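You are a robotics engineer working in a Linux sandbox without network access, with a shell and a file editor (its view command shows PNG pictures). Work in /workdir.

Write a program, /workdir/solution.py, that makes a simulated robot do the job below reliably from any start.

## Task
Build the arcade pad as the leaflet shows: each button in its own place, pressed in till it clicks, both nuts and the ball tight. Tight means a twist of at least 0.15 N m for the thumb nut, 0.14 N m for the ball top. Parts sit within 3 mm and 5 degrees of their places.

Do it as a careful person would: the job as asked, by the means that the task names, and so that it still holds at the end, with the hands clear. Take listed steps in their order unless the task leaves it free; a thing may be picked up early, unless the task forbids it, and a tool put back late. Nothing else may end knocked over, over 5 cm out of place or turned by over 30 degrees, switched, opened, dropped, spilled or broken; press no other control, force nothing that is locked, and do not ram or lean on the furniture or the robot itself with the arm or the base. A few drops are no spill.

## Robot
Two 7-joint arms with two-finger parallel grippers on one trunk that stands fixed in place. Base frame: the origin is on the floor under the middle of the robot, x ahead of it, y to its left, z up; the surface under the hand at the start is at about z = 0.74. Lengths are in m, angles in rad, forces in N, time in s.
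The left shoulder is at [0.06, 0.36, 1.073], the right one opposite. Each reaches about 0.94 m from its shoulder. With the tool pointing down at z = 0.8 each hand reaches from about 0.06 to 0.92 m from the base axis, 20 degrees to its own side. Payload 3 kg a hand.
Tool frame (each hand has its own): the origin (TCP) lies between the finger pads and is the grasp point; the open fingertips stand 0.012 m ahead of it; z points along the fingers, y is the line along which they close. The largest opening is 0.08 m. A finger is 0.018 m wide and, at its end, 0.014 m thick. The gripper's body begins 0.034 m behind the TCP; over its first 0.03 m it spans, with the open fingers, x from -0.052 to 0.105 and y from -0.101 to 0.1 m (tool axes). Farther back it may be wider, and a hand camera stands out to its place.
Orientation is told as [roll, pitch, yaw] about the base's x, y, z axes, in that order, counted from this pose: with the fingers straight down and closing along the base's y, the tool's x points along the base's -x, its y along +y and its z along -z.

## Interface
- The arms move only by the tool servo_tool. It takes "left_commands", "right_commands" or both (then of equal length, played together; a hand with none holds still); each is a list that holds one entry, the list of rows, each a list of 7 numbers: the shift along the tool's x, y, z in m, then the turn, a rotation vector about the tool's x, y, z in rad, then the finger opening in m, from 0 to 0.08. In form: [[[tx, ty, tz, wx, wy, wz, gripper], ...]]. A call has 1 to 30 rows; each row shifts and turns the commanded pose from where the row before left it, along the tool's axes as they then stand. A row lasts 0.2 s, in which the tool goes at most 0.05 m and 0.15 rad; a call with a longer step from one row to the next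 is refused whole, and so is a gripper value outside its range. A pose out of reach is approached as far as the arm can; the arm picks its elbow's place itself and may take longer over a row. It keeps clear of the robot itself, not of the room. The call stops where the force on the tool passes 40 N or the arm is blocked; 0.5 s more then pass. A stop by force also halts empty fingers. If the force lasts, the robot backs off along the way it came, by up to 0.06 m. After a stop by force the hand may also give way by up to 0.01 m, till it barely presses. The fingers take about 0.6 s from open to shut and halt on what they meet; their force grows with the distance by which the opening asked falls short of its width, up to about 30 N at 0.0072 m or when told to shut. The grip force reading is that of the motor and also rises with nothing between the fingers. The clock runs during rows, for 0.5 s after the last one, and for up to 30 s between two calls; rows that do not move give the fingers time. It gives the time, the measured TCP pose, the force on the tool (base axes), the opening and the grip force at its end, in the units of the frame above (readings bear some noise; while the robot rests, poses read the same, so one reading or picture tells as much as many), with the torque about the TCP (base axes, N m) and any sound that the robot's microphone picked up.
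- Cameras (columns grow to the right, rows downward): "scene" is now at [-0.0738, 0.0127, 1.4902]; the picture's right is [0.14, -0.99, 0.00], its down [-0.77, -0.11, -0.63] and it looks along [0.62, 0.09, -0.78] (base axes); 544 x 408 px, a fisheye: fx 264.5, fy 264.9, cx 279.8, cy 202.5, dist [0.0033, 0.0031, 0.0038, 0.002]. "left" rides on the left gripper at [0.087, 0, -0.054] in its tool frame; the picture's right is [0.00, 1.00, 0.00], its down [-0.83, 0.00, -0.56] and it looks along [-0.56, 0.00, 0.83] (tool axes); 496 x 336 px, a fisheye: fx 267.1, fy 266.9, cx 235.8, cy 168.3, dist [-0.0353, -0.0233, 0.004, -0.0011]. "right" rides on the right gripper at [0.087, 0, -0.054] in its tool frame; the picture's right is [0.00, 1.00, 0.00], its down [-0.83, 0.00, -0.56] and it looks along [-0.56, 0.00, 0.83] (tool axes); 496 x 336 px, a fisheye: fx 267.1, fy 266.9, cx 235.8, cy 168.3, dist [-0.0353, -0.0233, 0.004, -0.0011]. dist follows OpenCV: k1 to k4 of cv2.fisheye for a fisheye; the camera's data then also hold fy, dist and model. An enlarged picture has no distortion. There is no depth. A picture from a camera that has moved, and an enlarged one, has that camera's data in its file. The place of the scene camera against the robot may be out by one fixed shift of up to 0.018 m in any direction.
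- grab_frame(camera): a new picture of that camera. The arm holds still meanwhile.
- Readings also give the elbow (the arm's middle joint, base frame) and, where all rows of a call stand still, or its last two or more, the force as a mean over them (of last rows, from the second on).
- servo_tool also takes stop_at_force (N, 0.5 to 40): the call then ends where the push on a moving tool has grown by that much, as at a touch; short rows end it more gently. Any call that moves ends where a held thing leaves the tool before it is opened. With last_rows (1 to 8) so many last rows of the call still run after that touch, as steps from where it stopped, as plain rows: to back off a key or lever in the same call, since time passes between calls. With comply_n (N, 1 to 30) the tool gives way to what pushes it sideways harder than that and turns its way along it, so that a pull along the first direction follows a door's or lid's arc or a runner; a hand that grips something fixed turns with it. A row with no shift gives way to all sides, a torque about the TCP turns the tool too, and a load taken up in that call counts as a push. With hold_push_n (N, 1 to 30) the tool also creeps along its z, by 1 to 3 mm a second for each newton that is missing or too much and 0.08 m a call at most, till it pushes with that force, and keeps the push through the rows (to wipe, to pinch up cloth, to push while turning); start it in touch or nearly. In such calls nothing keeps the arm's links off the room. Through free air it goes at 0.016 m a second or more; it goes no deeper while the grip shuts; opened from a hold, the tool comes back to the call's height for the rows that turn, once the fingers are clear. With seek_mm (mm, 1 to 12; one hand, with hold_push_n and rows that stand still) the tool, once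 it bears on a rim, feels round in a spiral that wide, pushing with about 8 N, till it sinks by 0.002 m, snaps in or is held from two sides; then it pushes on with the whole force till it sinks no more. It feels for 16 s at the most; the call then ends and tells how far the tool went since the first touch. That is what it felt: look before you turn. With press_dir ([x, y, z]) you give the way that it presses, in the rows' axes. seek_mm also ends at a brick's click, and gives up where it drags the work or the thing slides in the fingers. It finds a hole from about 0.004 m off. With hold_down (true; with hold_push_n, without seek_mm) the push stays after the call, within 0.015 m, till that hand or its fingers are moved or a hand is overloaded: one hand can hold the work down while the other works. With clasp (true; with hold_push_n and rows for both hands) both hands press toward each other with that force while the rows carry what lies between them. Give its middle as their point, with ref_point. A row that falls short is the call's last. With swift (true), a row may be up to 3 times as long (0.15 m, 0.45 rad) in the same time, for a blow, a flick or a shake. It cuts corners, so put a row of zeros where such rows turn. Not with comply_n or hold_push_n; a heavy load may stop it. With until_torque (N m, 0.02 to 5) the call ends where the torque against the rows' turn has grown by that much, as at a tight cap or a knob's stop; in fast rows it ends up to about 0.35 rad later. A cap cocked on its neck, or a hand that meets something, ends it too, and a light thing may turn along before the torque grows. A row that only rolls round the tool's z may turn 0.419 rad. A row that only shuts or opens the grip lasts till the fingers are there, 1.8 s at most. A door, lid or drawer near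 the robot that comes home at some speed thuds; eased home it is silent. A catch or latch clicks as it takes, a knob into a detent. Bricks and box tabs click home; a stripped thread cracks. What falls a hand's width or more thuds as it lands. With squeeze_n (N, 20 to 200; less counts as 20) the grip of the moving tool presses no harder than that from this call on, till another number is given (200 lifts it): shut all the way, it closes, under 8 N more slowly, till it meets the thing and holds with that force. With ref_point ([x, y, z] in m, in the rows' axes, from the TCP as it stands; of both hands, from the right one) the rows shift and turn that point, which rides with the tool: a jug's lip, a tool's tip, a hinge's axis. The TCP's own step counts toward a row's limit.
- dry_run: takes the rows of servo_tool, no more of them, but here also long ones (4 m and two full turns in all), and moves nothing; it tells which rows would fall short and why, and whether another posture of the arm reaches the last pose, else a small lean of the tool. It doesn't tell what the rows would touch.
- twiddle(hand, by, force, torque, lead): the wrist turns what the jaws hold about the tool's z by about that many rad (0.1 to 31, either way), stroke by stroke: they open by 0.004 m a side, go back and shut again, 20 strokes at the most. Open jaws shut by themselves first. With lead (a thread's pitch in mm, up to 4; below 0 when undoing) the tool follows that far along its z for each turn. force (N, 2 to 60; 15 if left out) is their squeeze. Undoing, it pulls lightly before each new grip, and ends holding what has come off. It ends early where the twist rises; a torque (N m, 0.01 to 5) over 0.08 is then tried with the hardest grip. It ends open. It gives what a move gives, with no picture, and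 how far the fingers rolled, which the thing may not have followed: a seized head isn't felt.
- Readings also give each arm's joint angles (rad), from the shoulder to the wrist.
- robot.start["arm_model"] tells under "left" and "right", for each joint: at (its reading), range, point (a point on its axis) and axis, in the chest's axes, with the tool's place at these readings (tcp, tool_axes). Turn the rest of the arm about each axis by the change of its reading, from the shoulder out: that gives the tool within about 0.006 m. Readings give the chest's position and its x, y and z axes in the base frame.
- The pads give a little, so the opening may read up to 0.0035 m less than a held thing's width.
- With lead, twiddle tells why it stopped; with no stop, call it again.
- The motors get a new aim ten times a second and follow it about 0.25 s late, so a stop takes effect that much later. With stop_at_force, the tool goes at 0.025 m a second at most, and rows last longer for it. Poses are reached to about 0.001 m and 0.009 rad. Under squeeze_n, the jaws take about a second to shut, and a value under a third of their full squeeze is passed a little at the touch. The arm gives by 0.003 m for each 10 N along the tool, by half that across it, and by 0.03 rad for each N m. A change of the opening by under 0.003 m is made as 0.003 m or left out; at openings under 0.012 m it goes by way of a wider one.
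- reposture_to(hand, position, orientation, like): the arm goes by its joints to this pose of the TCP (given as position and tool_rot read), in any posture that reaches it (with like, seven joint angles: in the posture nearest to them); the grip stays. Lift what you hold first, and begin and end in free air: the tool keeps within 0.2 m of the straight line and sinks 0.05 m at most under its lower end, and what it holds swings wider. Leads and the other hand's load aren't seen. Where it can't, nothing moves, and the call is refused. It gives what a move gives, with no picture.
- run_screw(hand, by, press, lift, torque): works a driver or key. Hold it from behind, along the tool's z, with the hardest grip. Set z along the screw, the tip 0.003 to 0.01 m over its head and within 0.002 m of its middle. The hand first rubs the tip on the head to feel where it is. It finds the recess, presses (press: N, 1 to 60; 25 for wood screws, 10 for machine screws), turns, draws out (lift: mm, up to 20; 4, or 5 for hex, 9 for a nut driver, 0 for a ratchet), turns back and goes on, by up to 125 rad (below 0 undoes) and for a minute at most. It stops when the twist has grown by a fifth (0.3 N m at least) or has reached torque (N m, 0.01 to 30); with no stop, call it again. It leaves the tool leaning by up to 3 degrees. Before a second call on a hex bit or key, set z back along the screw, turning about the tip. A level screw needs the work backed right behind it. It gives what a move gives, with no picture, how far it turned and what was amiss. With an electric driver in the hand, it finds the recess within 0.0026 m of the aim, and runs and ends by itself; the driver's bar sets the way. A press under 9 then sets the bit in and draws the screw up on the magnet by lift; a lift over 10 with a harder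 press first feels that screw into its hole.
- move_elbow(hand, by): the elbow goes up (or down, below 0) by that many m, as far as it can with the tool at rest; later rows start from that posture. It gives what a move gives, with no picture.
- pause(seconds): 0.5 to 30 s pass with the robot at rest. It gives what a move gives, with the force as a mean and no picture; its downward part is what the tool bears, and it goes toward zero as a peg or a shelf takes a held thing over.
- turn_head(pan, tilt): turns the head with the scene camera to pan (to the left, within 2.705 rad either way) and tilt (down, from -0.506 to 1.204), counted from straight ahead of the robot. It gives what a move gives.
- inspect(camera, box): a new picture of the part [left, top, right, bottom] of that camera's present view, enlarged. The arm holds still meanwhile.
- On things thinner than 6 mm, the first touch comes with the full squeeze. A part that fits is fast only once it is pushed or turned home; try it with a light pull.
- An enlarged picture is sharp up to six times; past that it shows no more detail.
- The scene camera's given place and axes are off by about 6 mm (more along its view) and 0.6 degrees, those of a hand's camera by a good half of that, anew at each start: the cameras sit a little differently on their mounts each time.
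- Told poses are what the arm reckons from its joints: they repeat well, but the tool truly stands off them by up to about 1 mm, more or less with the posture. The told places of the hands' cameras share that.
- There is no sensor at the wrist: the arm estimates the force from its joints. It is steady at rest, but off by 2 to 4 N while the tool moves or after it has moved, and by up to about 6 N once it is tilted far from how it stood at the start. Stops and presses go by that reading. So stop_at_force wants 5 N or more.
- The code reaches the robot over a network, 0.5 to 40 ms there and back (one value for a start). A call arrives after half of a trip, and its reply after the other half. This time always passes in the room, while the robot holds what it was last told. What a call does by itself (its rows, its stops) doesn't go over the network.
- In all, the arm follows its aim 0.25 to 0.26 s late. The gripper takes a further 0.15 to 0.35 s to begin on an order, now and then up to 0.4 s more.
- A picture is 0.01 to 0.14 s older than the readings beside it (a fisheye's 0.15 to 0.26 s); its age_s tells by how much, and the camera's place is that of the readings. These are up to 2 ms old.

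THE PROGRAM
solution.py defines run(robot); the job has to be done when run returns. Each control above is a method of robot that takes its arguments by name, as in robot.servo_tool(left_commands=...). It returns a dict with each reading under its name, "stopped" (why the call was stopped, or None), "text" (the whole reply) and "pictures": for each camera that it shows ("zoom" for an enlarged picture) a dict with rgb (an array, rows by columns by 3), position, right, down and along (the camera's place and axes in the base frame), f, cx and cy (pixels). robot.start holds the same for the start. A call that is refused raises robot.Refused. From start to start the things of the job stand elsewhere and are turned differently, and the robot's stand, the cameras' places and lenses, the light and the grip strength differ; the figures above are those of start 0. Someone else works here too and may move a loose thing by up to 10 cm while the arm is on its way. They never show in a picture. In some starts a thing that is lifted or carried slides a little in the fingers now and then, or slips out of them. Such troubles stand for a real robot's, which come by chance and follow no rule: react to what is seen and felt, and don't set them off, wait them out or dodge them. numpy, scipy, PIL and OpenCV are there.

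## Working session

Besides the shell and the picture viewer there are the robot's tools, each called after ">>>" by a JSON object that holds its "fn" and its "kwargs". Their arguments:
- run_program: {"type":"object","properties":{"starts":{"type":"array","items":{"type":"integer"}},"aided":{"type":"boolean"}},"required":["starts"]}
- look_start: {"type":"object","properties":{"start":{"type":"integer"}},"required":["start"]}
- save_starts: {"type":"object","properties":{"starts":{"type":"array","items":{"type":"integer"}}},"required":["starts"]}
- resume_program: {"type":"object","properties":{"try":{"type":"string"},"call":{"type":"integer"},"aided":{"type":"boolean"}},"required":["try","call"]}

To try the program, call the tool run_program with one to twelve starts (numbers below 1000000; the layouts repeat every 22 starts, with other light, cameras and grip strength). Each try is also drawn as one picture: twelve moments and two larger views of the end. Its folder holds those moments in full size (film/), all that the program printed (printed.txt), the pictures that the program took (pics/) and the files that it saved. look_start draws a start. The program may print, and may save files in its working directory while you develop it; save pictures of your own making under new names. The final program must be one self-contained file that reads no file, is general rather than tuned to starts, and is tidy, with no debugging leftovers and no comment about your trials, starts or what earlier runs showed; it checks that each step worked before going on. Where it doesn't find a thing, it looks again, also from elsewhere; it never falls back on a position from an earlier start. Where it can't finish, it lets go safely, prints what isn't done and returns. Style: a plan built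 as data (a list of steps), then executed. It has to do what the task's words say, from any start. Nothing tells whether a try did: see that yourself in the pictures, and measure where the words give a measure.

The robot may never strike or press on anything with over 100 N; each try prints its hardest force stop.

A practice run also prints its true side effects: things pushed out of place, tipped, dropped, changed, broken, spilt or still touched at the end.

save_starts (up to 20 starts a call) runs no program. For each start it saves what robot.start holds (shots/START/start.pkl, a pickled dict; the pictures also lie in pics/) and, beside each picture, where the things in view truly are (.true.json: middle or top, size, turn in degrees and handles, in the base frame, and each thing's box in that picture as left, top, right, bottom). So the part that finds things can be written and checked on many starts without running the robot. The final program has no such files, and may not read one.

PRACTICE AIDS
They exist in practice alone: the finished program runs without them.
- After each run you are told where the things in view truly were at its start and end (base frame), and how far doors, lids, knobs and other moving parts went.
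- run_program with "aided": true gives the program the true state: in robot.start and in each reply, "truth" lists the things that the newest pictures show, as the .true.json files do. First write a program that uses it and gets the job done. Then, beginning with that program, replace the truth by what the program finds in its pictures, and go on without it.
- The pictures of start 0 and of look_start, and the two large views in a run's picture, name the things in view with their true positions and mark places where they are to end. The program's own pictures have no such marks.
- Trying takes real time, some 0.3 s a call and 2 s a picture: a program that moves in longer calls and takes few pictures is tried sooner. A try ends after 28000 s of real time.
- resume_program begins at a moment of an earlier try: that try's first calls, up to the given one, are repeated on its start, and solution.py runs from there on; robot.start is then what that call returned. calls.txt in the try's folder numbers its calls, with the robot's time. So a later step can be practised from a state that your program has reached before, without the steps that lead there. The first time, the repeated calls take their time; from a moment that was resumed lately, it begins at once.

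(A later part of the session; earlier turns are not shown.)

```bash
cd /workdir && cat src/h_job.py
```

```text
# ---------------------------------------------------------------- the work

TABLE_HEIGHT = 0.74
SURVEY = ((0.16, 0.04, 0.3), (-0.07, 0.04, 0.4), (-0.07, 0.36, 0.4), (0.15, 0.34, 0.4))
SECOND_SURVEY = ((0.05, 0.2, 0.2), (-0.15, 0.2, 0.3), (0.0, 0.52, 0.3), (0.2, 0.2, 0.1))
CASE_SLACK = (3 * MM, 3 * MM, 2 * MM, 0.003, 0.003, 0.01)
REACHES = (1.5, 1, 0.6, 0.4)
PROBES = ((0, 0), (1.2, 0), (-1.2, 0), (0, 1.2), (0, -1.2), (2.2, 0), (-2.2, 0))
TIGHTENING_TORQUE = 0.2
THREAD_PITCH = 1.0
PROUD = 1.8 * MM
ATTEMPTS = 6


@dataclass
class Step:
    name: str
    kind: Kind
    colour: str
    place: tuple            # x, y and z of the seat in the case's frame, mm
    fasten: object          # the method of Job that makes it fast


class Job:
    def __init__(self, robot, plan):
        self.hands = [Hand(robot, "right"), Hand(robot, "left")]
        self.bench = Bench([Part(step.name, step.kind, step.colour) for step in plan])
        self.hand = self.hands[0]   # the one at work; the other one waits at its home
        self.part = None            # the one last picked up

    # ---- moving about

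    def travel(self, hand, target):
        if hand is not self.hand:
            self.travel(self.hand, self.hand.home)
            self.hand = hand
        hand.raise_elbow()
        *over, target = plan_route(hand, target, self.bench.obstacles())
        hand.move(*over)
        hand.raise_elbow()
        hand.move(target, stride=0.02)

    def view_of(self, hand, point, distance, half_width, yaw=0.0, lean=0.3):
        for farther in np.arange(6) * 0.03:
            tool = hand.aimed_at(point, distance + farther, yaw, lean)
            if gaps(hand.skin(tool, WIDE_OPEN), self.bench.obstacles()).min() > 20 * MM:
                break
        self.travel(hand, tool)
        return hand.look(point, half_width)

    def nearest_hand(self, point):
        return min(self.hands, key=lambda hand: norm(point - hand.shoulder))

    # ---- finding things

    def prepare(self):
        """Finds the case, sets both cameras right on it, and finds the parts."""
        bench, views, heights = self.bench, [], []
        self.hands[1].move(self.hands[1].home)
        self.find_case(self.hand)
        for hand in self.hands:
            self.travel(hand, hand.aimed_at(bench.case[:3, 3], 0.265))
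            bench.case = hand.calibrate(bench.case)
            heights.append(bench.case[2, 3])
            log("calibrated", hand.name, bench.case[:3, 3] * 1000, hand.camera_error[:3, 3] * 1000)  #DBG
            views += self.survey(hand, SURVEY)
        bench.case = upright(*bench.case[:2, 3], np.mean(heights), heading(bench.case))
        bench.note_leaflet(self.view_of(self.hand, carry(bench.case, (0.33, 0, 0.05)), 0.42, 0.3, lean=-0.45))
        bench.identify(views)
        if bench.missing():
            log("missing", [part.name for part in self.bench.missing()])  #DBG
            views += [view for hand in self.hands for view in self.survey(hand, SECOND_SURVEY)]
            for part in bench.parts:
                part.frame = None
            bench.identify(views)
        bench.note_layout(views)

    def find_case(self, hand):
        level = TABLE_HEIGHT + CASE_HEIGHT
        for y, yaws in product((0.05, 0.2, -0.1), (span(0.2, 0.02), span(np.pi, 0.02))):
            point = np.array([0.68, y, level])
            view = self.view_of(hand, point, 0.36, 0.3, lean=0.2)
            for _, guess in Plan(view, point, 0.4, 3 * MM).scan(CASE_FACE.rows, yaws, 2):
                found = sight_case(view, guess, self.bench.built_on)
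                log("case?", found.frame[:3, 3] * 1000, heading(found.frame), found.support)  #DBG
                if found.support > 0.65:
                    self.bench.place_case(found.frame)
                    return
        raise Trouble("the case is not to be seen")

    def survey(self, hand, stations):
        return [self.view_of(hand, carry(self.bench.case, (x, y * hand.side, -CASE_HEIGHT)), 0.32, 0.3, lean=lean)
                for x, y, lean in stations]

    def examine(self, part, trace):
        """Looks closely from three sides for a part that may lie near this pose, turned in any way."""
        middle = trace[:3, 3] + UP * 10 * MM
        hand = self.nearest_hand(middle)
        views = [self.view_of(hand, middle, 0.22, part.kind.frame_size + 30 * MM, hand.bearing(middle) + hand.handed * swing, lean)
                 for swing, lean in ((0.6, 0.1), (-0.9, 0.45), (-2.3, 0))]
        self.bench.place_near(views, part, trace)

    def sweeps(self, part):
        """Sets of views in which to seek a part: round the place where it was last seen, then all over."""
        if part.last_seen is not None:
            near = np.r_[part.last_seen[:2], self.bench.table]
            hand = self.nearest_hand(near)
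            yield [self.view_of(hand, near, 0.3, 0.25, hand.bearing(near) + hand.handed * swing, 0.3) for swing in (0.4, -1.9)]
        for stations, hand in product((SURVEY, SECOND_SURVEY), sorted(self.hands, key=lambda hand: hand is not self.hand)):
            yield self.survey(hand, stations)

    def look_for(self, part):
        for views in self.sweeps(part):
            self.bench.confirm(views)
            traces = [trace for trace in self.bench.traces(views, part) if self.nearest_hand(trace[:3, 3]).may_reach(trace[:3, 3])]
            log("   traces", part.name, [np.round(trace[:3, 3] * 1000).tolist() for trace in traces], part.last_seen)  #DBG
            for trace in traces[:3]:
                self.examine(part, trace)
                if part.frame is not None:
                    return
        raise Trouble(f"the {part.name} is not to be seen")

    def find_again(self, part, frame):
        """Finds a part that has just been left about here."""
        part.lose(frame)
        middle = part.kind.middle(frame)
        self.examine(part, upright(*middle[:2], self.bench.surface(middle), heading(frame)))
        if part.frame is None:
            self.look_for(part)

    def see_case(self, hand, point, screens=()):
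        """The case's pose as the hand's camera sees it from where it is."""
        bench = self.bench
        view, screens = hand.look(point, 0.13), [*bench.built(), *screens]
        found = fit([view], CASE, bench.case, CASE_SLACK, (2, 1.2, 0.8, 0.5), screens)
        if found.support < 0.6:
            steps = [(*shift, 0, 0, yaw) for shift in plane_steps(12 * MM, MM) for yaw in span(0.04, 0.008)]
            guess = search([view], CASE, bench.case, steps, MM, screens).frame
            found = max(found, fit([view], CASE, guess, CASE_SLACK, (2, 1.2, 0.8, 0.5), screens), key=lambda f: f.support)
        keep(CASE, found.frame, screens)  #DBG
        log("   case", difference(found.frame, bench.case) * 1000, found.support, found.count)  #DBG
        if found.support < 0.45:
            self.find_case(hand)
            raise Trouble("the case has moved")
        bench.place_case(found.frame)
        return found.frame

    def see_load(self, hand):
        """Measures how the held part sits in the fingers; gives its pose."""
        kind, screens = hand.load.kind, self.bench.built()
        view = hand.look(kind.middle(hand.tool @ hand.hold), kind.frame_size)
        expected, spin = hand.tool @ hand.hold, 0.05 if kind.period else 0
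        found = fit([view], kind.shape, expected, (2 * MM, 2 * MM, 0.1 * MM, 0.002, 0.002, spin), REACHES, screens)
        log("   load", hand.tool[:3, :3].T @ difference(found.frame, expected)[:3] * 1000, found.support, found.count)  #DBG
        if found.support < 0.85:
            sway = 0 if kind is BALL else 0.05
            across, hinge, along = hand.tool[:3, :3].T
            steps = [(*(across * x + along * z), *hinge * angle)
                     for x, z, angle in product(span(8 * MM, MM), span(10 * MM, MM), span(6, 1) * sway)]
            guesses = expected, search([view], kind.shape, expected, steps, MM, screens).frame
            slid = max((fit([view], kind.shape, guess, (2 * MM, 2 * MM, 2 * MM, sway, sway, spin), REACHES, screens)
                        for guess in guesses), key=lambda option: option.support)
            log("   slid?", np.ravel(difference(slid.frame, expected).reshape(2, 3) @ hand.tool[:3, :3]) * 1000, slid.support)  #DBG
            found = slid if slid.support > found.support + 0.1 else found
        keep(kind.shape, found.frame, screens)  #DBG
        if found.support < 0.45:
            raise Trouble(f"the {hand.load.name} does not sit right in the fingers")
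        hand.hold = inverse(hand.tool) @ found.frame
        return found.frame

    def see_seated(self, part):
        """The part's pose relative to its seat, or None where it is not there."""
        hand, kind, seat = self.hand, part.kind, part.seat
        frame = self.see_case(hand, carry(self.bench.case, seat[:3, 3])) @ seat
        view = hand.look(kind.middle(frame), kind.frame_size)
        screens = [(CASE_BODY, frame @ inverse(seat)), *self.bench.built(part)] if kind is not LEVER else []
        guess = search([view], kind.shape, frame, np.outer(np.arange(-1, kind.entered + 1, 0.5), UP * MM), MM, screens).frame
        slack = (0.5 * MM, 0.5 * MM, 2 * MM, 0.004, 0.004, 0.02 if kind.period else 0)
        found = fit([view], kind.shape, guess, slack, REACHES, screens)
        keep(kind.shape, found.frame, screens)  #DBG
        log("   seated", part.name, difference(found.frame, frame) * 1000, found.support, found.count)  #DBG
        offset = inverse(frame) @ found.frame
        return offset if found.support > 0.5 and norm(offset[:2, 3]) < 2.5 * MM else None

    def height_of(self, part):
        offset = self.see_seated(part)
        if offset is None:
            raise Trouble(f"the {part.name} is not in its place")
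        return offset[2, 3]

    # ---- handling

    def pick_up(self, transfer):
        hand, part, kind, bench = transfer.hand, transfer.part, transfer.part.kind, self.bench
        hand.opening, tool_in_part = transfer.grasp.opening, inverse(transfer.grasp.hold)
        hand.snags.append(transfer.source @ tool_in_part)
        self.travel(hand, raised(hand.snags[-1], HOVER))
        view = hand.look(kind.middle(transfer.source), kind.frame_size + 3 * MM)
        frame = settle([view], kind, transfer.source, bench.screens(part))
        part.lose(frame)
        rating = likeness([view], kind, None, frame, bench.screens())
        keep(kind.shape, frame, bench.screens())  #DBG
        log("   pick", difference(frame, transfer.source) * 1000, rating)  #DBG
        if rating < RECOGNISED:
            raise Trouble(f"the {part.name} has been moved")
        tool = frame @ tool_in_part
        hand.move(raised(tool, HOVER - 15 * MM), stride=5 * MM)
        on_surface = carry(tool, UP * FINGERTIP)[2] < bench.surface(frame[:3, 3]) + 1.5 * MM
        hand.feel(raised(tool, 8 * MM), stride=4 * MM, force=8)
        if not hand.stopped:
            hand.feel(raised(tool, -4 * MM * on_surface), stride=(1 if on_surface else 4) * MM, force=5 if on_surface else 8)
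        if hand.tool[2, 3] > tool[2, 3] + 2 * MM:
            log("   blocked", difference(hand.tool, tool) * 1000, hand.force, hand.reply[hand.name + "_moment"], hand.elbow, hand.reply[hand.name + "_joint angles"])  #DBG
            raise Trouble(f"something is in the way at the {part.name}")
        hold = inverse(hand.tool) @ frame
        hand.grip(0)
        log("   grip", hand.width * 1000, difference(hand.tool, tool) * 1000)  #DBG
        if not -7 < hand.width / MM - kind.width < 1.5:
            raise Trouble(f"the {part.name} is not between the fingers")
        hand.snags.pop()
        self.part = hand.load = part
        hand.hold = nudged(hold, (0, -carry(hold, UP * kind.waist * MM)[1], 0))
        hand.move(raised(tool, HOVER), stride=0.012)

    def slide_clear(self, part):
        """Draws a part along under the fingertips, to where the fingers fit in beside it; tells whether it could."""
        kind, obstacles, shift = part.kind, self.bench.obstacles(part), plan_slide(self.hands, self.bench, part)
        if shift is None:
            return False
        top = kind.middle(part.frame) + UP * MM * (kind.radius if kind.lying and tilt(part.frame) > LEVEL else kind.height / 2)
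        options = []
        for hand, yaw, (lean, aside) in product(self.hands, np.arange(4) * np.pi / 2, ((0, 0), (0, 4), (-0.3, 0), (0.3, 0))):
            tool = tool_pose(top + unit(shift) * aside * MM, heading(part.frame) + yaw, lean) @ pose(-UP * FINGERTIP)
            efforts = [strain(hand, raised(end, 4 * MM), 0, obstacles, HOVER) for end in (tool, nudged(tool, shift))]
            options.append((sum(efforts) + 4 * abs(lean) + 0.3 * aside, hand, tool))
        effort, hand, tool = min(options, key=lambda option: option[0])
        if effort == np.inf:
            return False
        hand.opening = 0
        self.travel(hand, raised(tool, HOVER))
        hand.move(raised(tool, 15 * MM), stride=0.012)
        if not hand.feel(raised(tool, -10 * MM)):
            hand.play(hand.still(5) + hand.rows([nudged(hand.tool, shift)], max(MM, norm(shift) / 22)), hold_push_n=6)
        hand.move(raised(hand.tool, 15 * MM), stride=5 * MM)
        hand.back_off(HOVER - 15 * MM)
        hand.grip(WIDE_OPEN)
        log("   slid", part.frame[:3, 3] * 1000, shift * 1000)  #DBG
        self.find_again(part, nudged(part.frame, shift))
        return True

    def let_go(self, hand, seated=False):
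        hand.grip(opening_for(hand.load.kind, 2.5 if seated else 5))
        hand.load = None
        hand.move(raised(hand.tool, HOVER - 15 * MM), stride=0.012)

    def put_down(self, hand, goal):
        part = hand.load
        self.travel(hand, raised(goal @ inverse(hand.hold), 30 * MM))
        with suppress(Trouble):
            self.see_load(hand)
        hand.feel(raised(goal @ inverse(hand.hold), -4 * MM), stride=2 * MM, force=6)
        frame = hand.tool @ hand.hold
        log("   down", difference(frame, goal) * 1000, np.degrees(tilt(goal)))  #DBG
        self.let_go(hand)
        part.frame = upright(*frame[:2, 3], self.bench.table, heading(frame)) if tilt(frame) < LEVEL else frame

    def put_aside(self, hand):
        """Sets the held part down on the table, as near by as there is room."""
        bench, part = self.bench, hand.load
        spots = free_spots(bench, part, lambda point: -0.2 * norm(point - hand.tool[:3, 3]), 6)
        grasp, obstacles = Grasp(hand.hold, opening_for(part.kind, 5), 0), bench.obstacles()
        _, goal = best_rest(hand, part.kind, grasp, rests(hand, part.kind, spots, obstacles), obstacles)
        if goal is None:
            raise Trouble(f"there is no room to put the {part.name} down")
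        self.put_down(hand, goal)

    def put_in(self, hand, seat):
        """Lines the held part up over its seat and guides it in, feeling round if it meets a rim."""
        bench, kind = self.bench, hand.load.kind
        high, low = kind.stations

        def tool_at(height, aside=(0, 0)):
            return raised(case @ seat, height * MM) @ inverse(hand.hold) @ pose((aside[0] * MM, aside[1] * MM, 0))

        def measure():
            frame = self.see_load(hand)
            seen = self.see_case(hand, carry(bench.case, seat[:3, 3]), [(kind.shape, frame)])
            log("   off", difference(frame, seen @ seat) * 1000)  #DBG
            return seen

        case = bench.case
        self.travel(hand, tool_at(high))
        case = measure()
        if kind.threaded and tilt(tool_at(0) @ pose(rotation=FINGERS_DOWN)) > 0.04:
            raise Trouble(f"the {hand.load.name} is askew in the fingers")
        hand.feel(tool_at(high - 3), tool_at(low), stride=3 * MM, force=8)
        for aside in PROBES:
            case = measure()
            hand.feel(tool_at(low - 2, aside), tool_at(kind.release, aside), force=7)
            height = (hand.tool @ hand.hold - case @ seat)[2, 3] / MM
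            log("   in", aside, height, hand.force, hand.stopped[:40])  #DBG
            if height < kind.entered:
                return
            hand.move(tool_at(max(low, height + 3)), stride=2 * MM)
        raise Trouble(f"the {hand.load.name} does not go in")

    def attend(self, part):
        """Brings an empty hand over a part that is in its seat, as if it had just let go of it."""
        frame, obstacles = self.bench.case @ part.seat, self.bench.obstacles(part)
        options = [(*best_turn(hand, part.kind, grasp, frame, obstacles, True), hand, grasp)
                   for hand, grasp in product(self.hands, grasps(part.kind, True, False))]
        _, spin, hand, grasp = min(options, key=lambda option: option[0] + option[3].effort)
        hand.opening, hand.hold = grasp.opening, inverse(spin @ inverse(grasp.hold))
        self.travel(hand, raised(frame @ inverse(hand.hold), HOVER))

    # ---- fastening

    def leave(self, part):
        if self.hand.load:
            self.let_go(self.hand, seated=True)

    def screw_tight(self, part):
        hand, kind, tries_at_bottom = self.hand, part.kind, 0
        straight = tool_pose(UP * (kind.waist * MM + FINGERTIP - kind.bite * MM), hand.yaw(hand.tool) - heading(self.bench.case))

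        def tool_at(height):
            return raised(self.bench.case @ part.seat @ straight, height)

        for _ in range(10):
            if not hand.load:
                height = self.height_of(part)
                tries_at_bottom += height < 0.8 * MM
                if height < 1.2 * MM and tries_at_bottom >= 3:
                    break
                hand.move(tool_at(25 * MM), tool_at(max(0, height)), stride=6 * MM)
            hand.call("twiddle", hand=hand.name, by=31, force=15, torque=TIGHTENING_TORQUE, lead=THREAD_PITCH)
            log("   twiddle", difference(hand.tool, tool_at(0))[:3] * 1000, hand.reply.get("fingers rolled"), hand.reply.get("strokes"), hand.twist)  #DBG
            tries_at_bottom = 3 if "torque asked" in hand.stopped else tries_at_bottom
            hand.load, hand.opening = None, opening_for(kind, 6)
            hand.unwind()
            hand.move(pose(hand.tool[:3, 3], tool_at(0)[:3, :3]), tool_at(35 * MM), stride=8 * MM)
        else:
            raise Trouble(f"the {part.name} does not get tight")
        if kind is NUT:
            hand.move(tool_at(25 * MM), tool_at(0), stride=6 * MM)
            hand.grip(0)
            hand.roll(1.2, 0.12)
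            hand.grip(opening_for(kind, 6))
            hand.move(raised(hand.tool, 35 * MM), stride=8 * MM)

    def click_in(self, part):
        hand = self.hand
        self.leave(part)
        self.height_of(part)
        top = carry(self.bench.case @ part.seat, UP * part.kind.height * MM)
        touch = pose(top - hand.tool[:3, 2] * FINGERTIP, hand.tool[:3, :3])
        hand.grip(0)
        hand.move(raised(touch, 10 * MM), stride=0.012)
        for force in (27, 35):
            if not self.clicked():
                hand.feel(raised(touch, -25 * MM), stride=2 * MM, force=force)
                log("   press", difference(hand.tool, touch)[:3] * 1000, hand.force)  #DBG
                hand.move(raised(touch, 10 * MM), stride=0.012)
        hand.opening = opening_for(part.kind, 7)
        hand.move(raised(touch, 30 * MM), stride=8 * MM)
        if not self.clicked():
            raise Trouble(f"the {part.name} does not click")

    def clicked(self):
        return any("snap" in sound for hand in self.hands for sound in hand.sounds)

    # ---- the steps

    def deliver(self, step, seat):
        """Brings a part for this step into its seat; the hand still holds it then."""
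        bench, hands = self.bench, self.hands
        for _ in range(9):
            fitting = [part for part in bench.parts if part.name == step.name and part.seat is None]
            if all(part.frame is None for part in fitting):
                self.look_for(fitting[0])
            fitting, goal = [part for part in fitting if part.frame is not None], bench.case @ seat
            transfer = easiest(plan_delivery(hands, bench, part, goal) for part in fitting)
            toppled = [part for part in fitting if tilt(part.frame) > LEVEL and not step.kind.rest]
            if transfer.part is None:
                transfer = easiest(plan_righting(hands, bench, part) for part in toppled)
            if transfer.part is None and any(self.slide_clear(part) for part in (fitting if step.kind.rest else toppled)):
                continue
            if transfer.part is None:
                transfer = easiest(plan_clearing(hands, bench, part, goal) for part in fitting)
            if transfer.part is None:
                break
            log(transfer.part.name, transfer.hand.name, "effort", transfer.effort, "lean", np.arctan2(transfer.grasp.hold[0, 2], -transfer.grasp.hold[2, 2]), "from", transfer.source[:2, 3], "relay" if transfer.spot is not None else "")  #DBG
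            self.pick_up(transfer)
            if transfer.spot is None:
                self.put_in(transfer.hand, seat @ transfer.turn)
                transfer.part.seat = seat
                return
            self.put_down(transfer.hand, transfer.spot @ transfer.turn)
            if tilt(transfer.source) > LEVEL:
                self.find_again(transfer.part, transfer.part.frame)
        raise Trouble(f"no hand can bring the {step.name} to its place")

    def free_hand(self):
        """Takes the working hand up out of a mishap and sets down what it still holds."""
        hand, part = self.hand, self.hand.load
        hand.play(hand.still(3))
        if part and (part.seat is not None or hand.width < (part.kind.width - 7) * MM):
            part.lose(hand.tool)
            hand.load = None
        if not hand.load:
            hand.grip(hand.width + 10 * MM)
        hand.back_off(HOVER)
        if hand.load:
            self.put_aside(hand)

    def recover(self, step, seat):
        """Frees the working hand and finds what has got lost; tells whether the seat is taken."""
        part, held = self.part, self.hand.load
        self.free_hand()
        if held and held.frame is not None:
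            self.find_again(held, held.frame)
        if part and part.frame is None and part.name == step.name:
            if part.seat is not None or norm((part.last_seen - carry(self.bench.case, seat[:3, 3]))[:2]) < 30 * MM:
                part.seat = seat
                self.attend(part)
                offset = self.see_seated(part)
                if offset is not None and offset[2, 3] < (PROUD if step.fasten is Job.leave else part.kind.entered * MM):
                    return True
                part.seat = None
                part.lose(self.hand.tool)
        for lost in self.bench.missing():
            if lost.last_seen is not None:
                with suppress(Trouble):
                    self.look_for(lost)
        return False

    def carry_out(self, step):
        seat, self.part = pose(np.array(step.place) * MM), None
        for hand in self.hands:
            hand.sounds.clear()
        for attempt in range(ATTEMPTS):
            dump(self)  #DBG
            try:
                if not attempt or not self.recover(step, seat):
                    self.deliver(step, seat)
                step.fasten(self, self.part)
                if self.height_of(self.part) > PROUD:
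                    raise Trouble(f"the {step.name} stands proud of its place")
                return
            except Trouble as trouble:
                reason = trouble
                log("TROUBLE", trouble)  #DBG
        raise reason

    def withdraw(self):
        """Leaves both hands empty and clear of the work."""
        for _ in range(3):
            try:
                self.free_hand()
                return self.travel(self.hand, self.hand.home)
            except Trouble as trouble:
                print("While withdrawing:", trouble)


# ---------------------------------------------------------------- the leaflet

PLAN = [
    Step("lever unit", LEVER, "grey", (*LEVER_AT, -20.2), Job.leave),
    Step("lever plate", PLATE, "grey", (*LEVER_AT, 0), Job.leave),
    *(Step("thumb nut", NUT, "brass", (*stud, 5), Job.screw_tight) for stud in STUDS),
    *(Step(f"small {colour} button", SMALL_BUTTON, colour, (*hole, -20), Job.click_in)
      for colour, hole in zip(("white", "white", "orange"), SMALL_HOLES)),
    *(Step(f"large {colour} button", LARGE_BUTTON, colour, (*hole, -20), Job.click_in)
      for colour, hole in zip(("red", "red", "yellow", "yellow", "green", "green", "blue", "blue"), LARGE_HOLES)),
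    Step("shaft sleeve", SLEEVE, "red", (*LEVER_AT, 0), Job.leave),
    Step("dust washer", WASHER, "black", (*LEVER_AT, 5), Job.leave),
    Step("ball top", BALL, "red", (*LEVER_AT, 40.3), Job.screw_tight),
]


def run(robot):
    job, done = Job(robot, PLAN), 0
    try:
        job.prepare()
        for step in PLAN:
            job.carry_out(step)
            done += 1
        print("The arcade pad is built.")
    except Trouble as trouble:
        print(f"Stopped, as {trouble}. Not done:", ", ".join(step.name for step in PLAN[done:]))
    job.withdraw()
```

```bash
cd /workdir && grep -a "short right" runs/038_start22/log.txt | cut -c1-900; cat runs/038_start22/calls.txt | head -30 | cut -c1-80; ls runs/038_start22
```

```text
[33s #6]    short right [  84.05  -75.13   -7.24  -57.31  -49.61 2106.57] [1.403, 1.393, -1.576, 1.272, 1.491, 1.581, 2.07] ['right hand out of reach, approached as far as the arm can: row 1 (row 1: joint 7 at its end (1 is at the shoulder); short by 0.004 m and 0.14 rad)']
1 2.9 s servo_tool
2 6.1 s servo_tool
3 7.4 s servo_tool
4 7.4 s inspect
5 10.3 s servo_tool
6 11.6 s servo_tool
7 12.9 s servo_tool
8 13.0 s inspect
9 15.6 s servo_tool
10 15.6 s inspect
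11 18.7 s servo_tool
12 18.7 s inspect
13 22.7 s servo_tool
14 22.7 s inspect
15 28.6 s servo_tool
16 28.6 s inspect
17 30.1 s move_elbow
18 32.0 s servo_tool
19 32.7 s servo_tool
20 33.9 s servo_tool
21 35.6 s servo_tool
22 36.5 s servo_tool
23 38.3 s servo_tool
24 40.5 s move_elbow
25 45.8 s servo_tool
26 47.1 s move_elbow
27 48.5 s servo_tool
calls.txt
film
film.png
log.txt
pics
printed.txt
solution.py
```

```bash
cd /workdir && head -8 runs/028_start22/log.txt | cut -c1-260; echo; grep -a -h "short\|elbow" runs/038_start{25,26,30,31}/log.txt | cut -c1-200 | head -50; diff <(sed -n '/^class Hand/,/^# ----/p' runs/028_start22/solution.py) <(sed -n '/^class Hand/,/^# ----/p' runs/038_start22/solution.py) | head -80
```

```text
[7s #1] case? [665.21  69.48 792.  ] -0.0 0.86
[34s #6] calibrated right [665.35  69.19 791.21] [-0.82 -0.8   0.67]
[36s #6]    elbow [ 0.23 -0.15  1.25] [ 0.23 -0.15  1.25] 0.07
[60s #10]    elbow [-0.   -0.44  1.38] [ 0.01 -0.41  1.39] -0.07
[88s #15] calibrated left [664.93  69.36 790.65] [-0.92 -0.4  -5.99]

[172s #27]    short left [ 1.3  -1.9   2.2  -0.82 -1.15 -2.  ] [0.04, 0.649, -0.019, 1.943, 0.021, 0.553, 0.178] []
[326s #42]    elbow [0.36 0.37 1.21] [0.35 0.36 1.22] 0.06
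[598s #55]    elbow [0.32 0.4  1.27] [0.31 0.34 1.29] 0.04
[674s #57]    elbow [0.32 0.39 1.27] [0.31 0.33 1.29] 0.03
[757s #59]    elbow [0.32 0.39 1.27] [0.3  0.32 1.29] 0.02
[846s #61]    elbow [0.31 0.38 1.28] [0.31 0.36 1.28] 0.06
[960s #75]    elbow [ 0.16 -0.15  1.3 ] [ 0.2  -0.19  1.31] 0.06
[974s #76]    elbow [ 0.17 -0.18  1.32] [ 0.19 -0.2   1.32] 0.05
[980s #76]    elbow [-0.02 -0.5   1.36] [ 0.01 -0.41  1.39] -0.06
[1034s #85]    short left [ 3.1   1.3   2.    1.99  7.   -1.99] [-0.325, -0.361, -0.084, 2.508, -0.03, 0.988, -0.387] []
[1352s #128]    elbow [ 0.19 -0.11  1.24] [ 0.22 -0.15  1.26] 0.06
[1372s #129]    elbow [-0.01 -0.46  1.38] [ 0.01 -0.42  1.39] -0.07
[1431s #138]    elbow [ 0.01 -0.42  1.39] [ 0.02 -0.39  1.4 ] -0.04
[1833s #195]    elbow [0.32 0.39 1.26] [0.31 0.34 1.28] 0.03
[306s #39]    elbow [0.35 0.4  1.22] [0.35 0.38 1.22] 0.06
[380s #41]    elbow [0.35 0.39 1.22] [0.35 0.38 1.22] 0.06
[651s #56]    elbow [0.31 0.42 1.28] [0.3  0.35 1.29] 0.03
[736s #58]    elbow [0.31 0.41 1.28] [0.31 0.39 1.28] 0.07
[811s #60]    elbow [0.31 0.41 1.28] [0.3  0.35 1.29] 0.03
[1686s #180]    short left [ 0.2 -0.1  3.2  0.   0.   0. ] [0.129, 0.593, 0.019, 1.782, -0.012, 0.761, 0.005] []
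[1887s #196]    elbow [0.32 0.4  1.27] [0.32 0.39 1.27] 0.06
[30s #6]    elbow [ 0.33 -0.23  1.2 ] [ 0.33 -0.23  1.2 ] -0.07
[326s #41]    elbow [0.34 0.39 1.24] [0.33 0.33 1.26] 0.03
[401s #43]    elbow [0.34 0.38 1.25] [0.33 0.37 1.25] 0.07
[583s #54]    elbow [0.3  0.41 1.3 ] [0.28 0.35 1.31] 0.05
[660s #56]    elbow [0.29 0.4  1.3 ] [0.28 0.32 1.31] 0.02
[732s #58]    elbow [0.29 0.39 1.3 ] [0.29 0.37 1.3 ] 0.07
[806s #60]    elbow [0.3 0.4 1.3] [0.28 0.34 1.31] 0.03
[881s #73]    elbow [0.   0.43 1.39] [0.01 0.41 1.39] 0.06
[1149s #108]    short right [ 3.    0.1   1.2  -5.    5.    0.99] [-0.442, -0.358, 0.024, 2.503, 0.017, 0.993, -0.428] []
[1342s #138]    elbow [ 0.33 -0.27  1.23] [ 0.3  -0.22  1.25] -0.02
[1395s #152]    short right [-1.2  -0.7  -2.7   4.    0.01 -3.  ] [-0.091, -0.365, -0.302, 2.482, -0.129, 1.012, -0.309] []
[1550s #179]    short left [-0.19  2.3  -2.06  4.34  6.26 -0.74] [-0.178, 0.66, 0.157, 1.775, -0.141, 0.71, -0.956] []
[1726s #198]    elbow [0.3  0.39 1.29] [0.28 0.33 1.31] 0.02
[30s #6]    elbow [ 0.33 -0.24  1.2 ] [ 0.33 -0.24  1.2 ] -0.08
[159s #24]    short right [ 1.8  -0.9   3.7  -7.   -2.    0.01] [-0.239, -0.353, -0.166, 2.498, -0.061, 0.997, -0.361] []
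[372s #47]    elbow [0.34 0.39 1.25] [0.33 0.33 1.26] 0.03
[458s #49]    elbow [0.33 0.38 1.25] [0.33 0.36 1.25] 0.07
[501s #51]    elbow [0.34 0.37 1.25] [0.33 0.35 1.25] 0.05
[615s #60]    elbow [0.29 0.39 1.3 ] [0.28 0.32 1.31] 0.02
[778s #64]    elbow [0.29 0.37 1.3 ] [0.28 0.35 1.31] 0.05
[999s #106]    short right [ 0.6  -0.8  -3.4   5.   -1.99 -2.  ] [-0.073, -0.372, -0.319, 2.484, -0.14, 1.018, -0.298] []
[1050s #115]    short left [ 1.6  2.1 -1.7 -0.   2.  -5. ] [-0.208, -0.365, -0.192, 2.494, -0.08, 1.005, -0.339] []
[1056s #115]    short right [-0.16 -1.56 -2.63 -7.57 -2.77  5.73] [0.255, 0.93, -0.037, 1.271, 0.047, 0.942, -0.017] []
[1734s #215]    elbow [0.3  0.4  1.29] [0.29 0.34 1.31] 0.03
16c16,19
<         self.arm_length = norm(joints[3] - joints[1]) + norm(joints[4] - joints[3])
---
>         self.limbs = norm(joints[3] - joints[1]), norm(joints[4] - joints[3])
>         self.arm_length = sum(self.limbs)
>         self.kink = np.arccos(abs(unit(joints[4] - joints[3]) @ model["axis"][4]))
>         self.first_angles = self.angles
29c32,33
<         self.twist = self.handed * reply[self.name + "_joint angles"][-1]
---
>         self.angles = list(reply[self.name + "_joint angles"])
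>         self.twist = self.handed * self.angles[-1]
54a59,65
>     def wrist_bend(self, tool):
>         """The angle by which the fingers point down from the line of the forearm, with the elbow up."""
>         (upper, fore), reach = self.limbs, self.wrist(tool) - self.shoulder
>         corner = np.arccos(min(1, (reach @ reach + fore ** 2 - upper ** 2) / (2 * norm(reach) * fore)))
>         slope = self.kink + corner - np.arcsin(unit(reach)[2])
>         return np.arctan2(-tool[2, 2], tool[:3, 2] @ unit(reach * (1, 1, 0))) - slope
> 
147a159,163
>         if abs(self.angles[4]) > 2:
>             place = self.drawn_in(tool_pose(self.tool[:3, 3] + UP * 0.15))[:3, 3]
>             self.call("reposture_to", hand=self.name, position=place.tolist(),
>                       orientation=[0, 0, float(self.bearing(place))], like=self.first_angles)
>             log("   reposture", self.angles, self.tool[:3, 3] - place)  #DBG
```

```bash
cd /workdir && cat src/g_plan.py
```

```text
# ---------------------------------------------------------------- choosing hands, grasps and ways

HOVER = 60 * MM
LEANS = (0, -0.1, 0.1, -0.2, 0.2, 0.3, -0.3, -0.45, 0.45, 0.6)
FINE_LEANS = sorted(np.arange(-8, 18) * 0.05, key=abs)
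ALL_LEANS = span(np.pi, 0.1)
SLIGHT_ROLLS = (-0.09, 0.09, np.pi - 0.09, np.pi + 0.09)
RELAY_EFFORT = 1.0
LYING_EFFORT = 8.0
CRAMPED_EFFORT = 4.5


@dataclass
class Grasp:
    hold: np.ndarray    # the part's pose in the tool frame
    opening: float
    effort: float


@dataclass
class Transfer:
    """One way to take a part from one pose to another."""
    effort: float
    hand: Hand = None
    part: Part = None
    grasp: Grasp = None
    source: np.ndarray = None
    turn: np.ndarray = None     # of the part at its goal
    spot: np.ndarray = None     # the goal, if that is a place on the table


def easiest(transfers):
    return min([Transfer(np.inf), *transfers], key=lambda transfer: transfer.effort)


def gaps(points, obstacles):
    """The least distance of the points from each obstacle; exact for those that are near."""
    middle = points.mean(0)
    extent = norm(points - middle).max() + 0.05
    local = [(shape, inverse(frame)) for shape, frame in obstacles]
    return np.array([shape.distance(carry(back, points)).min() for shape, back in local
                     if shape.distance(carry(back, middle[None]))[0] < extent] + [0.05])


def strain(hand, tool, opening, obstacles, rise):
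    """How awkward a pose is to come down to from `rise` above; infinite where it is impossible."""
    inward = tool[:3, 2] @ unit((hand.shoulder - tool[:3, 3]) * (1, 1, 0))
    if abs(tool[2, 1]) > 0.1 or tool[2, 2] > -np.cos(1.12) or inward > 0.58:
        return np.inf
    spare = min(hand.spare_reach(tool), hand.spare_reach(raised(tool, rise)))
    swing = hand.yaw(tool) - hand.bearing(tool[:3, 3])
    bend = min(hand.wrist_bend(tool), hand.wrist_bend(raised(tool, rise)))
    if spare < 2 * MM or abs(swing - hand.mid_twist) > 2.5 or bend < -0.4:
        return np.inf
    room = gaps(hand.skin(tool, opening), obstacles)
    if room.min() < 0.5 * MM:
        return np.inf
    stretch = np.exp(-spare / (20 * MM)) + 4 * np.exp(-spare / (4 * MM)) + 8 * max(0, -bend)
    snags = sum(norm(difference(snag, tool) * (20, 20, 20, 1, 1, 1)) < 0.5 for snag in hand.snags)
    return 3 * np.exp(-room / (4 * MM)).sum() + stretch + 0.08 * abs(swing) + 3 * snags


def opening_for(kind, play=2.5):
    return (kind.width + 2 * play) * MM


def best_turn(hand, kind, grasp, frame, obstacles, seated=False):
    """The effort and the turn with which the hand best meets a part in this pose."""
    low, rise, opening = (kind.release * MM, kind.stations[0] * MM, opening_for(kind)) if seated else (0, HOVER, grasp.opening)
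    yaws = np.arange(0, 6.28, kind.period or np.pi / 12)
    if not kind.period:
        yaws = np.r_[yaws, SLIGHT_ROLLS] if tilt(frame) > LEVEL else yaws + hand.bearing(frame[:3, 3]) - heading(frame)
    spins = [upright(0, 0, 0, yaw) for yaw in yaws]
    options = [(strain(hand, raised(frame @ spin @ inverse(grasp.hold), low), opening, obstacles, rise), spin) for spin in spins]
    return min(options, key=lambda option: option[0])


def grasp_of(kind, bite, play, effort, lean=0.0, yaw=0.0, height=0.0):
    tool = tool_pose(UP * (height or kind.waist) * MM, yaw, lean) @ pose((0, 0, bite * MM - FINGERTIP))
    return Grasp(inverse(tool), opening_for(kind, play), effort)


def grasps(kind, seated, cramped):
    """The ways to hold a part; cramped ones open less wide, grip nearer the tips and lean more."""
    leans = [lean for lean in (FINE_LEANS if cramped else LEANS) if not seated or -0.25 < lean < 0.35]
    styles = ((kind.bite, 3.5, 0.5), (3, 3.5, 1.5), (kind.least_bite, 3.5, 3)) if cramped else ((kind.bite, 7, 0),)
    yaws = np.arange(6) * np.pi / 12 if kind is LEVER else [0.0]
    for (bite, play, effort), lean, yaw in product(styles, [0] if seated and kind.threaded else leans, yaws):
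        yield grasp_of(kind, bite, play, effort + (4 if seated else 2) * abs(lean), lean, yaw)


def plan_transfer(hands, bench, part, start, goal, seated, cramped=False):
    kind, obstacles = part.kind, bench.obstacles(part)
    best = Transfer(np.inf)
    for grasp, hand in product(grasps(kind, seated, cramped), hands):
        if grasp.effort < best.effort:
            taking, first = best_turn(hand, kind, grasp, start, obstacles)
            if grasp.effort + taking < best.effort:
                putting, last = best_turn(hand, kind, grasp, goal, obstacles, seated)
                effort = grasp.effort + taking + putting
                best = easiest([best, Transfer(effort, hand, part, grasp, start @ first, last, None if seated else goal)])
    return best


def free_spots(bench, part, appeal, count):
    """Roomy places on the table, some way apart, ranked also by the appeal of their positions."""
    low, high = bench.area + np.outer((1, -1), (1, 1)) * max(0, part.kind.radius - 17) * MM
    points = np.array([(x, y, bench.table + 10 * MM) for x, y in product(*map(np.arange, low, high, (0.01, 0.01)))])
    room = np.min([shape.distance(carry(inverse(frame), points)) for shape, frame in bench.screens(part)], axis=0)
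    room -= part.kind.radius * MM
    merit = np.where(room > 15 * MM, np.minimum(room, 50 * MM) + [appeal(point) for point in points], -np.inf)
    spots = []
    while len(spots) < count and merit.max() > -np.inf:
        best = points[merit.argmax()]
        spots.append(upright(*best[:2], bench.table))
        merit[norm(points - best) < 50 * MM] = -np.inf
    return spots


def middle_spots(hands, bench, part):
    """Free places that both hands reach, or as nearly so as there are."""
    return free_spots(bench, part, lambda point: -0.5 * max(0.7, *(norm(point - hand.shoulder) for hand in hands)), 3)


def plan_delivery(hands, bench, part, seat):
    """The first transfer of the easiest way to the seat: straight there, or by a place on the table."""
    best = Transfer(np.inf)
    for cramped in (False, True):
        best = easiest([best, plan_transfer(hands, bench, part, part.frame, seat, True, cramped)])
        if best.effort > 2.5 * RELAY_EFFORT and not part.kind.rest and tilt(part.frame) < LEVEL:
            for spot in middle_spots(hands, bench, part):
                first = plan_transfer(hands, bench, part, part.frame, spot, False, cramped)
                if first.effort + RELAY_EFFORT < best.effort:
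                    first.effort += RELAY_EFFORT + plan_transfer(hands, bench, part, spot, seat, True).effort
                    best = easiest([best, first])
        if best.effort < CRAMPED_EFFORT:
            break
    return best


def rests(hand, kind, spots, obstacles):
    """The poses in which a part may be set down, upright or on its side, each with the effort that it leaves to do."""
    righting = [grasp_of(kind, kind.least_bite, 3.5, 0, lean) for lean in (1.1, -0.55)]
    options = []
    for spot, quarter in product(spots, range(4)):
        spot = upright(*spot[:3, 3], hand.bearing(spot[:3, 3]) + quarter * np.pi / 2)
        spot = raised(spot, max(0, kind.bite + 1 - kind.waist) * MM)
        options += [(0, spot)] * (quarter == 0) + [(1.5, kind.tipped(spot, 0.2))]
        if kind.lying:
            later = min(10, *(best_turn(hand, kind, grasp, kind.tipped(spot, kind.lying), obstacles)[0] for grasp in righting))
            options += [(LYING_EFFORT + later + 5 * more + 0.5 * gap, raised(kind.tipped(spot, kind.lying + more), gap * MM))
                        for more, gap in product((0, 0.15, 0.3), (0, 6))]
    return sorted(options, key=lambda option: option[0])


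def best_rest(hand, kind, grasp, options, obstacles, limit=np.inf):
    """The effort and the pose with which a held part is best set down, if that effort is under the limit."""
    best = np.inf, None
    for later, frame in options:
        if later < min(limit, best[0]):
            effort, spin = best_turn(hand, kind, grasp, frame, obstacles)
            best = min(best, (effort + later, frame @ spin), key=lambda option: option[0])
    return best


def plan_righting(hands, bench, part):
    """A transfer that stands a toppled part up, or lays it so that the next one can."""
    kind, obstacles, best = part.kind, bench.obstacles(part), Transfer(np.inf)
    height = kind.hub if tilt(part.frame) > 2 else kind.waist
    for hand in hands:
        spots = free_spots(bench, part, lambda point: (min(0.05, bench.inset(point)) - abs(norm(point - hand.shoulder) - 0.68)) / 2, 3)
        options = rests(hand, kind, spots, obstacles)
        for (bite, play, effort), lean in product(((6, 6, 0), (3.5, 4, 1), (kind.least_bite, 3.5, 4)), ALL_LEANS):
            grasp = grasp_of(kind, bite, play, effort, lean, height=height)
            taking, spin = best_turn(hand, kind, grasp, part.frame, obstacles)
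            if effort + taking < best.effort:
                putting, goal = best_rest(hand, kind, grasp, options, obstacles, best.effort - effort - taking)
                best = easiest([best, Transfer(effort + taking + putting, hand, part, grasp, part.frame @ spin, np.eye(4), goal)])
    return best


def plan_slide(hands, bench, part):
    """The shift after which a hemmed-in part is best taken, with nothing in its way; None if there is none."""
    kind, obstacles, place = part.kind, bench.obstacles(part), part.kind.middle(part.frame)
    surface, rack = bench.surface(place), bench.furniture.get(RACK, np.eye(4))
    on_rack = tilt(part.frame) < LEVEL and norm(place - rack[:3, 3] - UP * kind.rest * MM) < 20 * MM and place[2] > surface + 10 * MM
    start = part.frame if on_rack else upright(*place[:2], surface, heading(part.frame))
    grasp = grasp_of(kind, kind.bite if on_rack else kind.least_bite, 3.5, 0)
    rim = carry(start, kind.outline[:, :3])
    tightest = min(gaps(rim, obstacles).min(), MM) - MM
    options = [(np.inf, None)]
    for angle in heading(start) + np.arange(8) * np.pi / 4:
        for distance in np.cumsum(np.linspace(3, 14, 16)) * MM:
            shift = turn(z=angle)[:, 0] * distance
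            end = nudged(start, shift)
            if (gaps(rim + shift, obstacles).min() < tightest or bench.surface(end[:3, 3]) != surface
                    or (on_rack and norm((end - rack)[:2, 3]) > 16 * MM)):
                break
            effort = min(best_turn(hand, kind, grasp, end, obstacles)[0] for hand in hands)
            lack = max(0, kind.radius * MM - bench.inset(end[:3, 3]))
            if tilt(part.frame) > LEVEL:
                lack += 2 * (0.05 - gaps(rim + shift, bench.screens(part)).min())
            options.append((effort + 30 * distance + 60 * lack, shift))
    return min(options, key=lambda option: option[0])[1]


def plan_clearing(hands, bench, part, seat):
    """A transfer that takes a neighbour away which keeps the hands from the part."""
    def apart(other):
        return norm(other.frame[:2, 3] - part.frame[:2, 3])

    def blocks(other):
        rest = replace(bench, parts=[kept for kept in bench.parts if kept is not other])
        return plan_delivery(hands, rest, part, seat).effort < np.inf

    near = sorted((other for other in bench.loose(part) if apart(other) < 0.2 and not other.kind.rest), key=apart)[:3]
    for other in sorted(near, key=blocks, reverse=True):
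        spots = free_spots(bench, other, lambda point: min(0.25, norm(point - part.frame[:3, 3]))
                           - max(0.7, min(norm(point - hand.shoulder) for hand in hands)) - 0.05 * norm(point - seat[:3, 3]), 3)
        transfer = easiest(plan_transfer(hands, bench, other, other.frame, spot, False, True) for spot in spots)
        if transfer.part:
            return transfer
    return Transfer(np.inf)


def plan_route(hand, target, obstacles):
    """Up, across and down, at the lowest height at which the hand and its load are clear."""
    load = np.zeros((0, 3))
    if hand.load:
        radius, height = hand.load.kind.radius, hand.load.kind.height
        load = carry(hand.hold, Block((-radius, -radius, 0), (radius, radius, height)).skin(12 * MM))
    opening = max(hand.width, hand.opening)
    lowest = min(hand.tool[2, 3], target[2, 3])
    for height in lowest + np.arange(0, 0.3, 0.015):
        ends = [hand.drawn_in(raised(end, max(0, height - end[2, 3]))) for end in (hand.tool, target)]
        ways = [ends[0], *hand.path(*ends, 0.025)]
        if all(gaps(np.vstack([hand.skin(way, opening), carry(way, load)]), obstacles).min() > 18 * MM for way in ways):
            break
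    return [*ends, target]
```

```bash
cd /workdir && grep -an "TROUBLE\|traces\|effort\|!!\|missing" runs/038_start32/log.txt | grep -av "snap\|torque" | cut -c1-170 | sed -n 1,70p
```

```text
4:[95s #20] lever unit left effort 0.11 lean 0.0 from [0.52 0.42] 
19:[192s #30] lever plate left effort 5.19 lean 0.0 from [0.68 0.39] 
32:[232s #37] thumb nut left effort 1.16 lean 0.0 from [0.6  0.63] 
56:[488s #50] thumb nut left effort 1.2 lean 0.0 from [0.55 0.6 ] 
83:[793s #65] small white button right effort 2.01 lean -0.2 from [ 0.8  -0.28] 
101:[852s #74] small white button right effort 6.44 lean 0.8 from [ 0.89 -0.04] relay
107:[899s #76] small white button left effort 0.63 lean 0.0 from [0.49 0.15] 
126:[955s #85] small orange button left effort 0.69 lean 0.0 from [ 0.54 -0.06] 
142:[999s #94] large red button left effort 0.52 lean 0.0 from [0.49 0.67] 
156:[1038s #101] TROUBLE the large red button is not in its place
159:[1061s #105]    traces large red button [[631.0, 166.0, 791.0], [541.0, -125.0, 739.0], [669.0, 163.0, 791.0], [636.0, 127.0, 791.0], [645.0, 97.0, 791.0], [667.0, 52
164:[1202s #118]    traces large red button [[624.0, 165.0, 791.0], [636.0, 130.0, 791.0], [628.0, 52.0, 791.0], [667.0, 52.0, 791.0], [660.0, 160.0, 791.0], [633.0, 90.0
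169:[1350s #131]    traces large red button [[630.0, 156.0, 791.0], [666.0, 150.0, 791.0], [637.0, 126.0, 791.0], [675.0, 84.0, 791.0], [640.0, 85.0, 791.0], [675.0, 123.
174:[1499s #144]    traces large red button [[619.0, 169.0, 791.0], [627.0, 99.0, 791.0], [808.0, 346.0, 739.0]] [0.63 0.16 0.86]
178:[1637s #157]    traces large red button [[628.0, 159.0, 791.0], [660.0, 144.0, 791.0], [622.0, 111.0, 791.0], [672.0, 37.0, 791.0], [639.0, 73.0, 791.0], [634.0, 36.0
183:[1746s #166] large red button left effort 0.53 lean 0.0 from [0.51 0.28] 
226:[1826s #183] TROUBLE the large red button does not go in
231:[1887s #189]    traces large red button [[624.0, 162.0, 791.0], [541.0, -124.0, 739.0], [636.0, 128.0, 791.0], [669.0, 164.0, 791.0], [645.0, 98.0, 791.0], [666.0, 57
238:[2032s #202]    traces large red button [[624.0, 164.0, 791.0], [636.0, 129.0, 791.0], [667.0, 53.0, 791.0], [628.0, 53.0, 791.0], [633.0, 90.0, 791.0], [673.0, 90.0,
244:[2184s #215]    traces large red button [[630.0, 156.0, 791.0], [637.0, 125.0, 791.0], [663.0, 150.0, 791.0], [648.0, 84.0, 791.0], [676.0, 83.0, 791.0], [675.0, 122.
250:[2334s #228]    traces large red button [[624.0, 164.0, 791.0], [808.0, 345.0, 739.0], [610.0, 179.0, 791.0]] [0.63 0.16 0.86]
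255:[2473s #241]    traces large red button [[628.0, 155.0, 791.0], [664.0, 146.0, 791.0], [673.0, 36.0, 791.0], [634.0, 36.0, 791.0], [682.0, 65.0, 791.0], [640.0, 74.0,
260:[2576s #250] large red button left effort 6.99 lean 1.3 from [0.48 0.32] relay
266:[2661s #255] large red button left effort 0.52 lean 0.0 from [0.65 0.6 ] 
270:[2698s #256] TROUBLE the left hand fell short
275:[2758s #262]    traces large red button [[624.0, 162.0, 791.0], [541.0, -124.0, 739.0], [636.0, 128.0, 791.0], [669.0, 164.0, 791.0], [645.0, 98.0, 791.0], [628.0, 50
282:[2904s #275]    traces large red button [[624.0, 164.0, 791.0], [636.0, 129.0, 791.0], [628.0, 53.0, 791.0], [667.0, 53.0, 791.0], [633.0, 96.0, 791.0], [673.0, 93.0,
286:[3055s #288]    traces large red button [[630.0, 156.0, 791.0], [660.0, 156.0, 791.0], [637.0, 125.0, 791.0], [676.0, 84.0, 791.0], [643.0, 86.0, 791.0], [675.0, 122.
292:[3206s #301]    traces large red button [[625.0, 164.0, 791.0], [625.0, 98.0, 791.0], [808.0, 348.0, 739.0], [613.0, 182.0, 791.0]] [0.63 0.16 0.86]
297:[3341s #314]    traces large red button [[628.0, 159.0, 791.0], [630.0, 116.0, 791.0], [652.0, 144.0, 791.0], [640.0, 74.0, 791.0], [636.0, 36.0, 791.0], [678.0, 111.
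302:[3449s #323] large red button left effort 0.52 lean 0.0 from [0.5  0.31] 
306:[3491s #324] TROUBLE the left hand fell short
311:[3551s #330]    traces large red button [[631.0, 164.0, 791.0], [541.0, -124.0, 739.0], [669.0, 164.0, 791.0], [636.0, 128.0, 791.0], [507.0, 291.0, 739.0], [645.0, 9
318:[3692s #343]    traces large red button [[624.0, 164.0, 791.0], [636.0, 129.0, 791.0], [628.0, 53.0, 791.0], [634.0, 90.0, 791.0], [667.0, 53.0, 791.0], [673.0, 92.0,
322:[3841s #356]    traces large red button [[630.0, 156.0, 791.0], [666.0, 150.0, 791.0], [637.0, 125.0, 791.0], [631.0, 27.0, 791.0], [643.0, 86.0, 791.0], [679.0, 77.0
329:[3993s #369]    traces large red button [[625.0, 164.0, 791.0], [810.0, 345.0, 739.0], [613.0, 182.0, 791.0]] [0.63 0.16 0.86]
334:[4128s #382]    traces large red button [[628.0, 159.0, 791.0], [652.0, 144.0, 791.0], [634.0, 36.0, 791.0], [673.0, 36.0, 791.0], [679.0, 74.0, 791.0], [639.0, 74.0,
340:[4235s #391] large red button left effort 0.53 lean 0.0 from [0.5  0.31] 
344:[4276s #392] TROUBLE the left hand fell short
349:[4336s #398]    traces large red button [[631.0, 164.0, 791.0], [541.0, -124.0, 739.0], [636.0, 126.0, 791.0], [669.0, 162.0, 791.0], [646.0, 96.0, 791.0], [667.0, 51
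356:[4480s #411]    traces large red button [[624.0, 164.0, 791.0], [636.0, 129.0, 791.0], [669.0, 53.0, 791.0], [673.0, 90.0, 791.0], [628.0, 53.0, 791.0], [634.0, 90.0,
361:[4634s #424]    traces large red button [[630.0, 156.0, 791.0], [637.0, 125.0, 791.0], [666.0, 150.0, 791.0], [631.0, 27.0, 791.0], [643.0, 86.0, 791.0], [678.0, 77.0
367:[4783s #437]    traces large red button [[625.0, 164.0, 791.0], [621.0, 104.0, 791.0], [810.0, 345.0, 739.0], [613.0, 182.0, 791.0]] [0.63 0.16 0.86]
371:[4919s #450]    traces large red button [[627.0, 155.0, 791.0], [660.0, 143.0, 791.0], [628.0, 114.0, 791.0], [634.0, 36.0, 791.0], [637.0, 74.0, 791.0], [673.0, 36.0
378:[5022s #459] large red button left effort 0.53 lean 0.0 from [0.5  0.31] 
389:[5067s #463] TROUBLE the large red button does not sit right in the fingers
```

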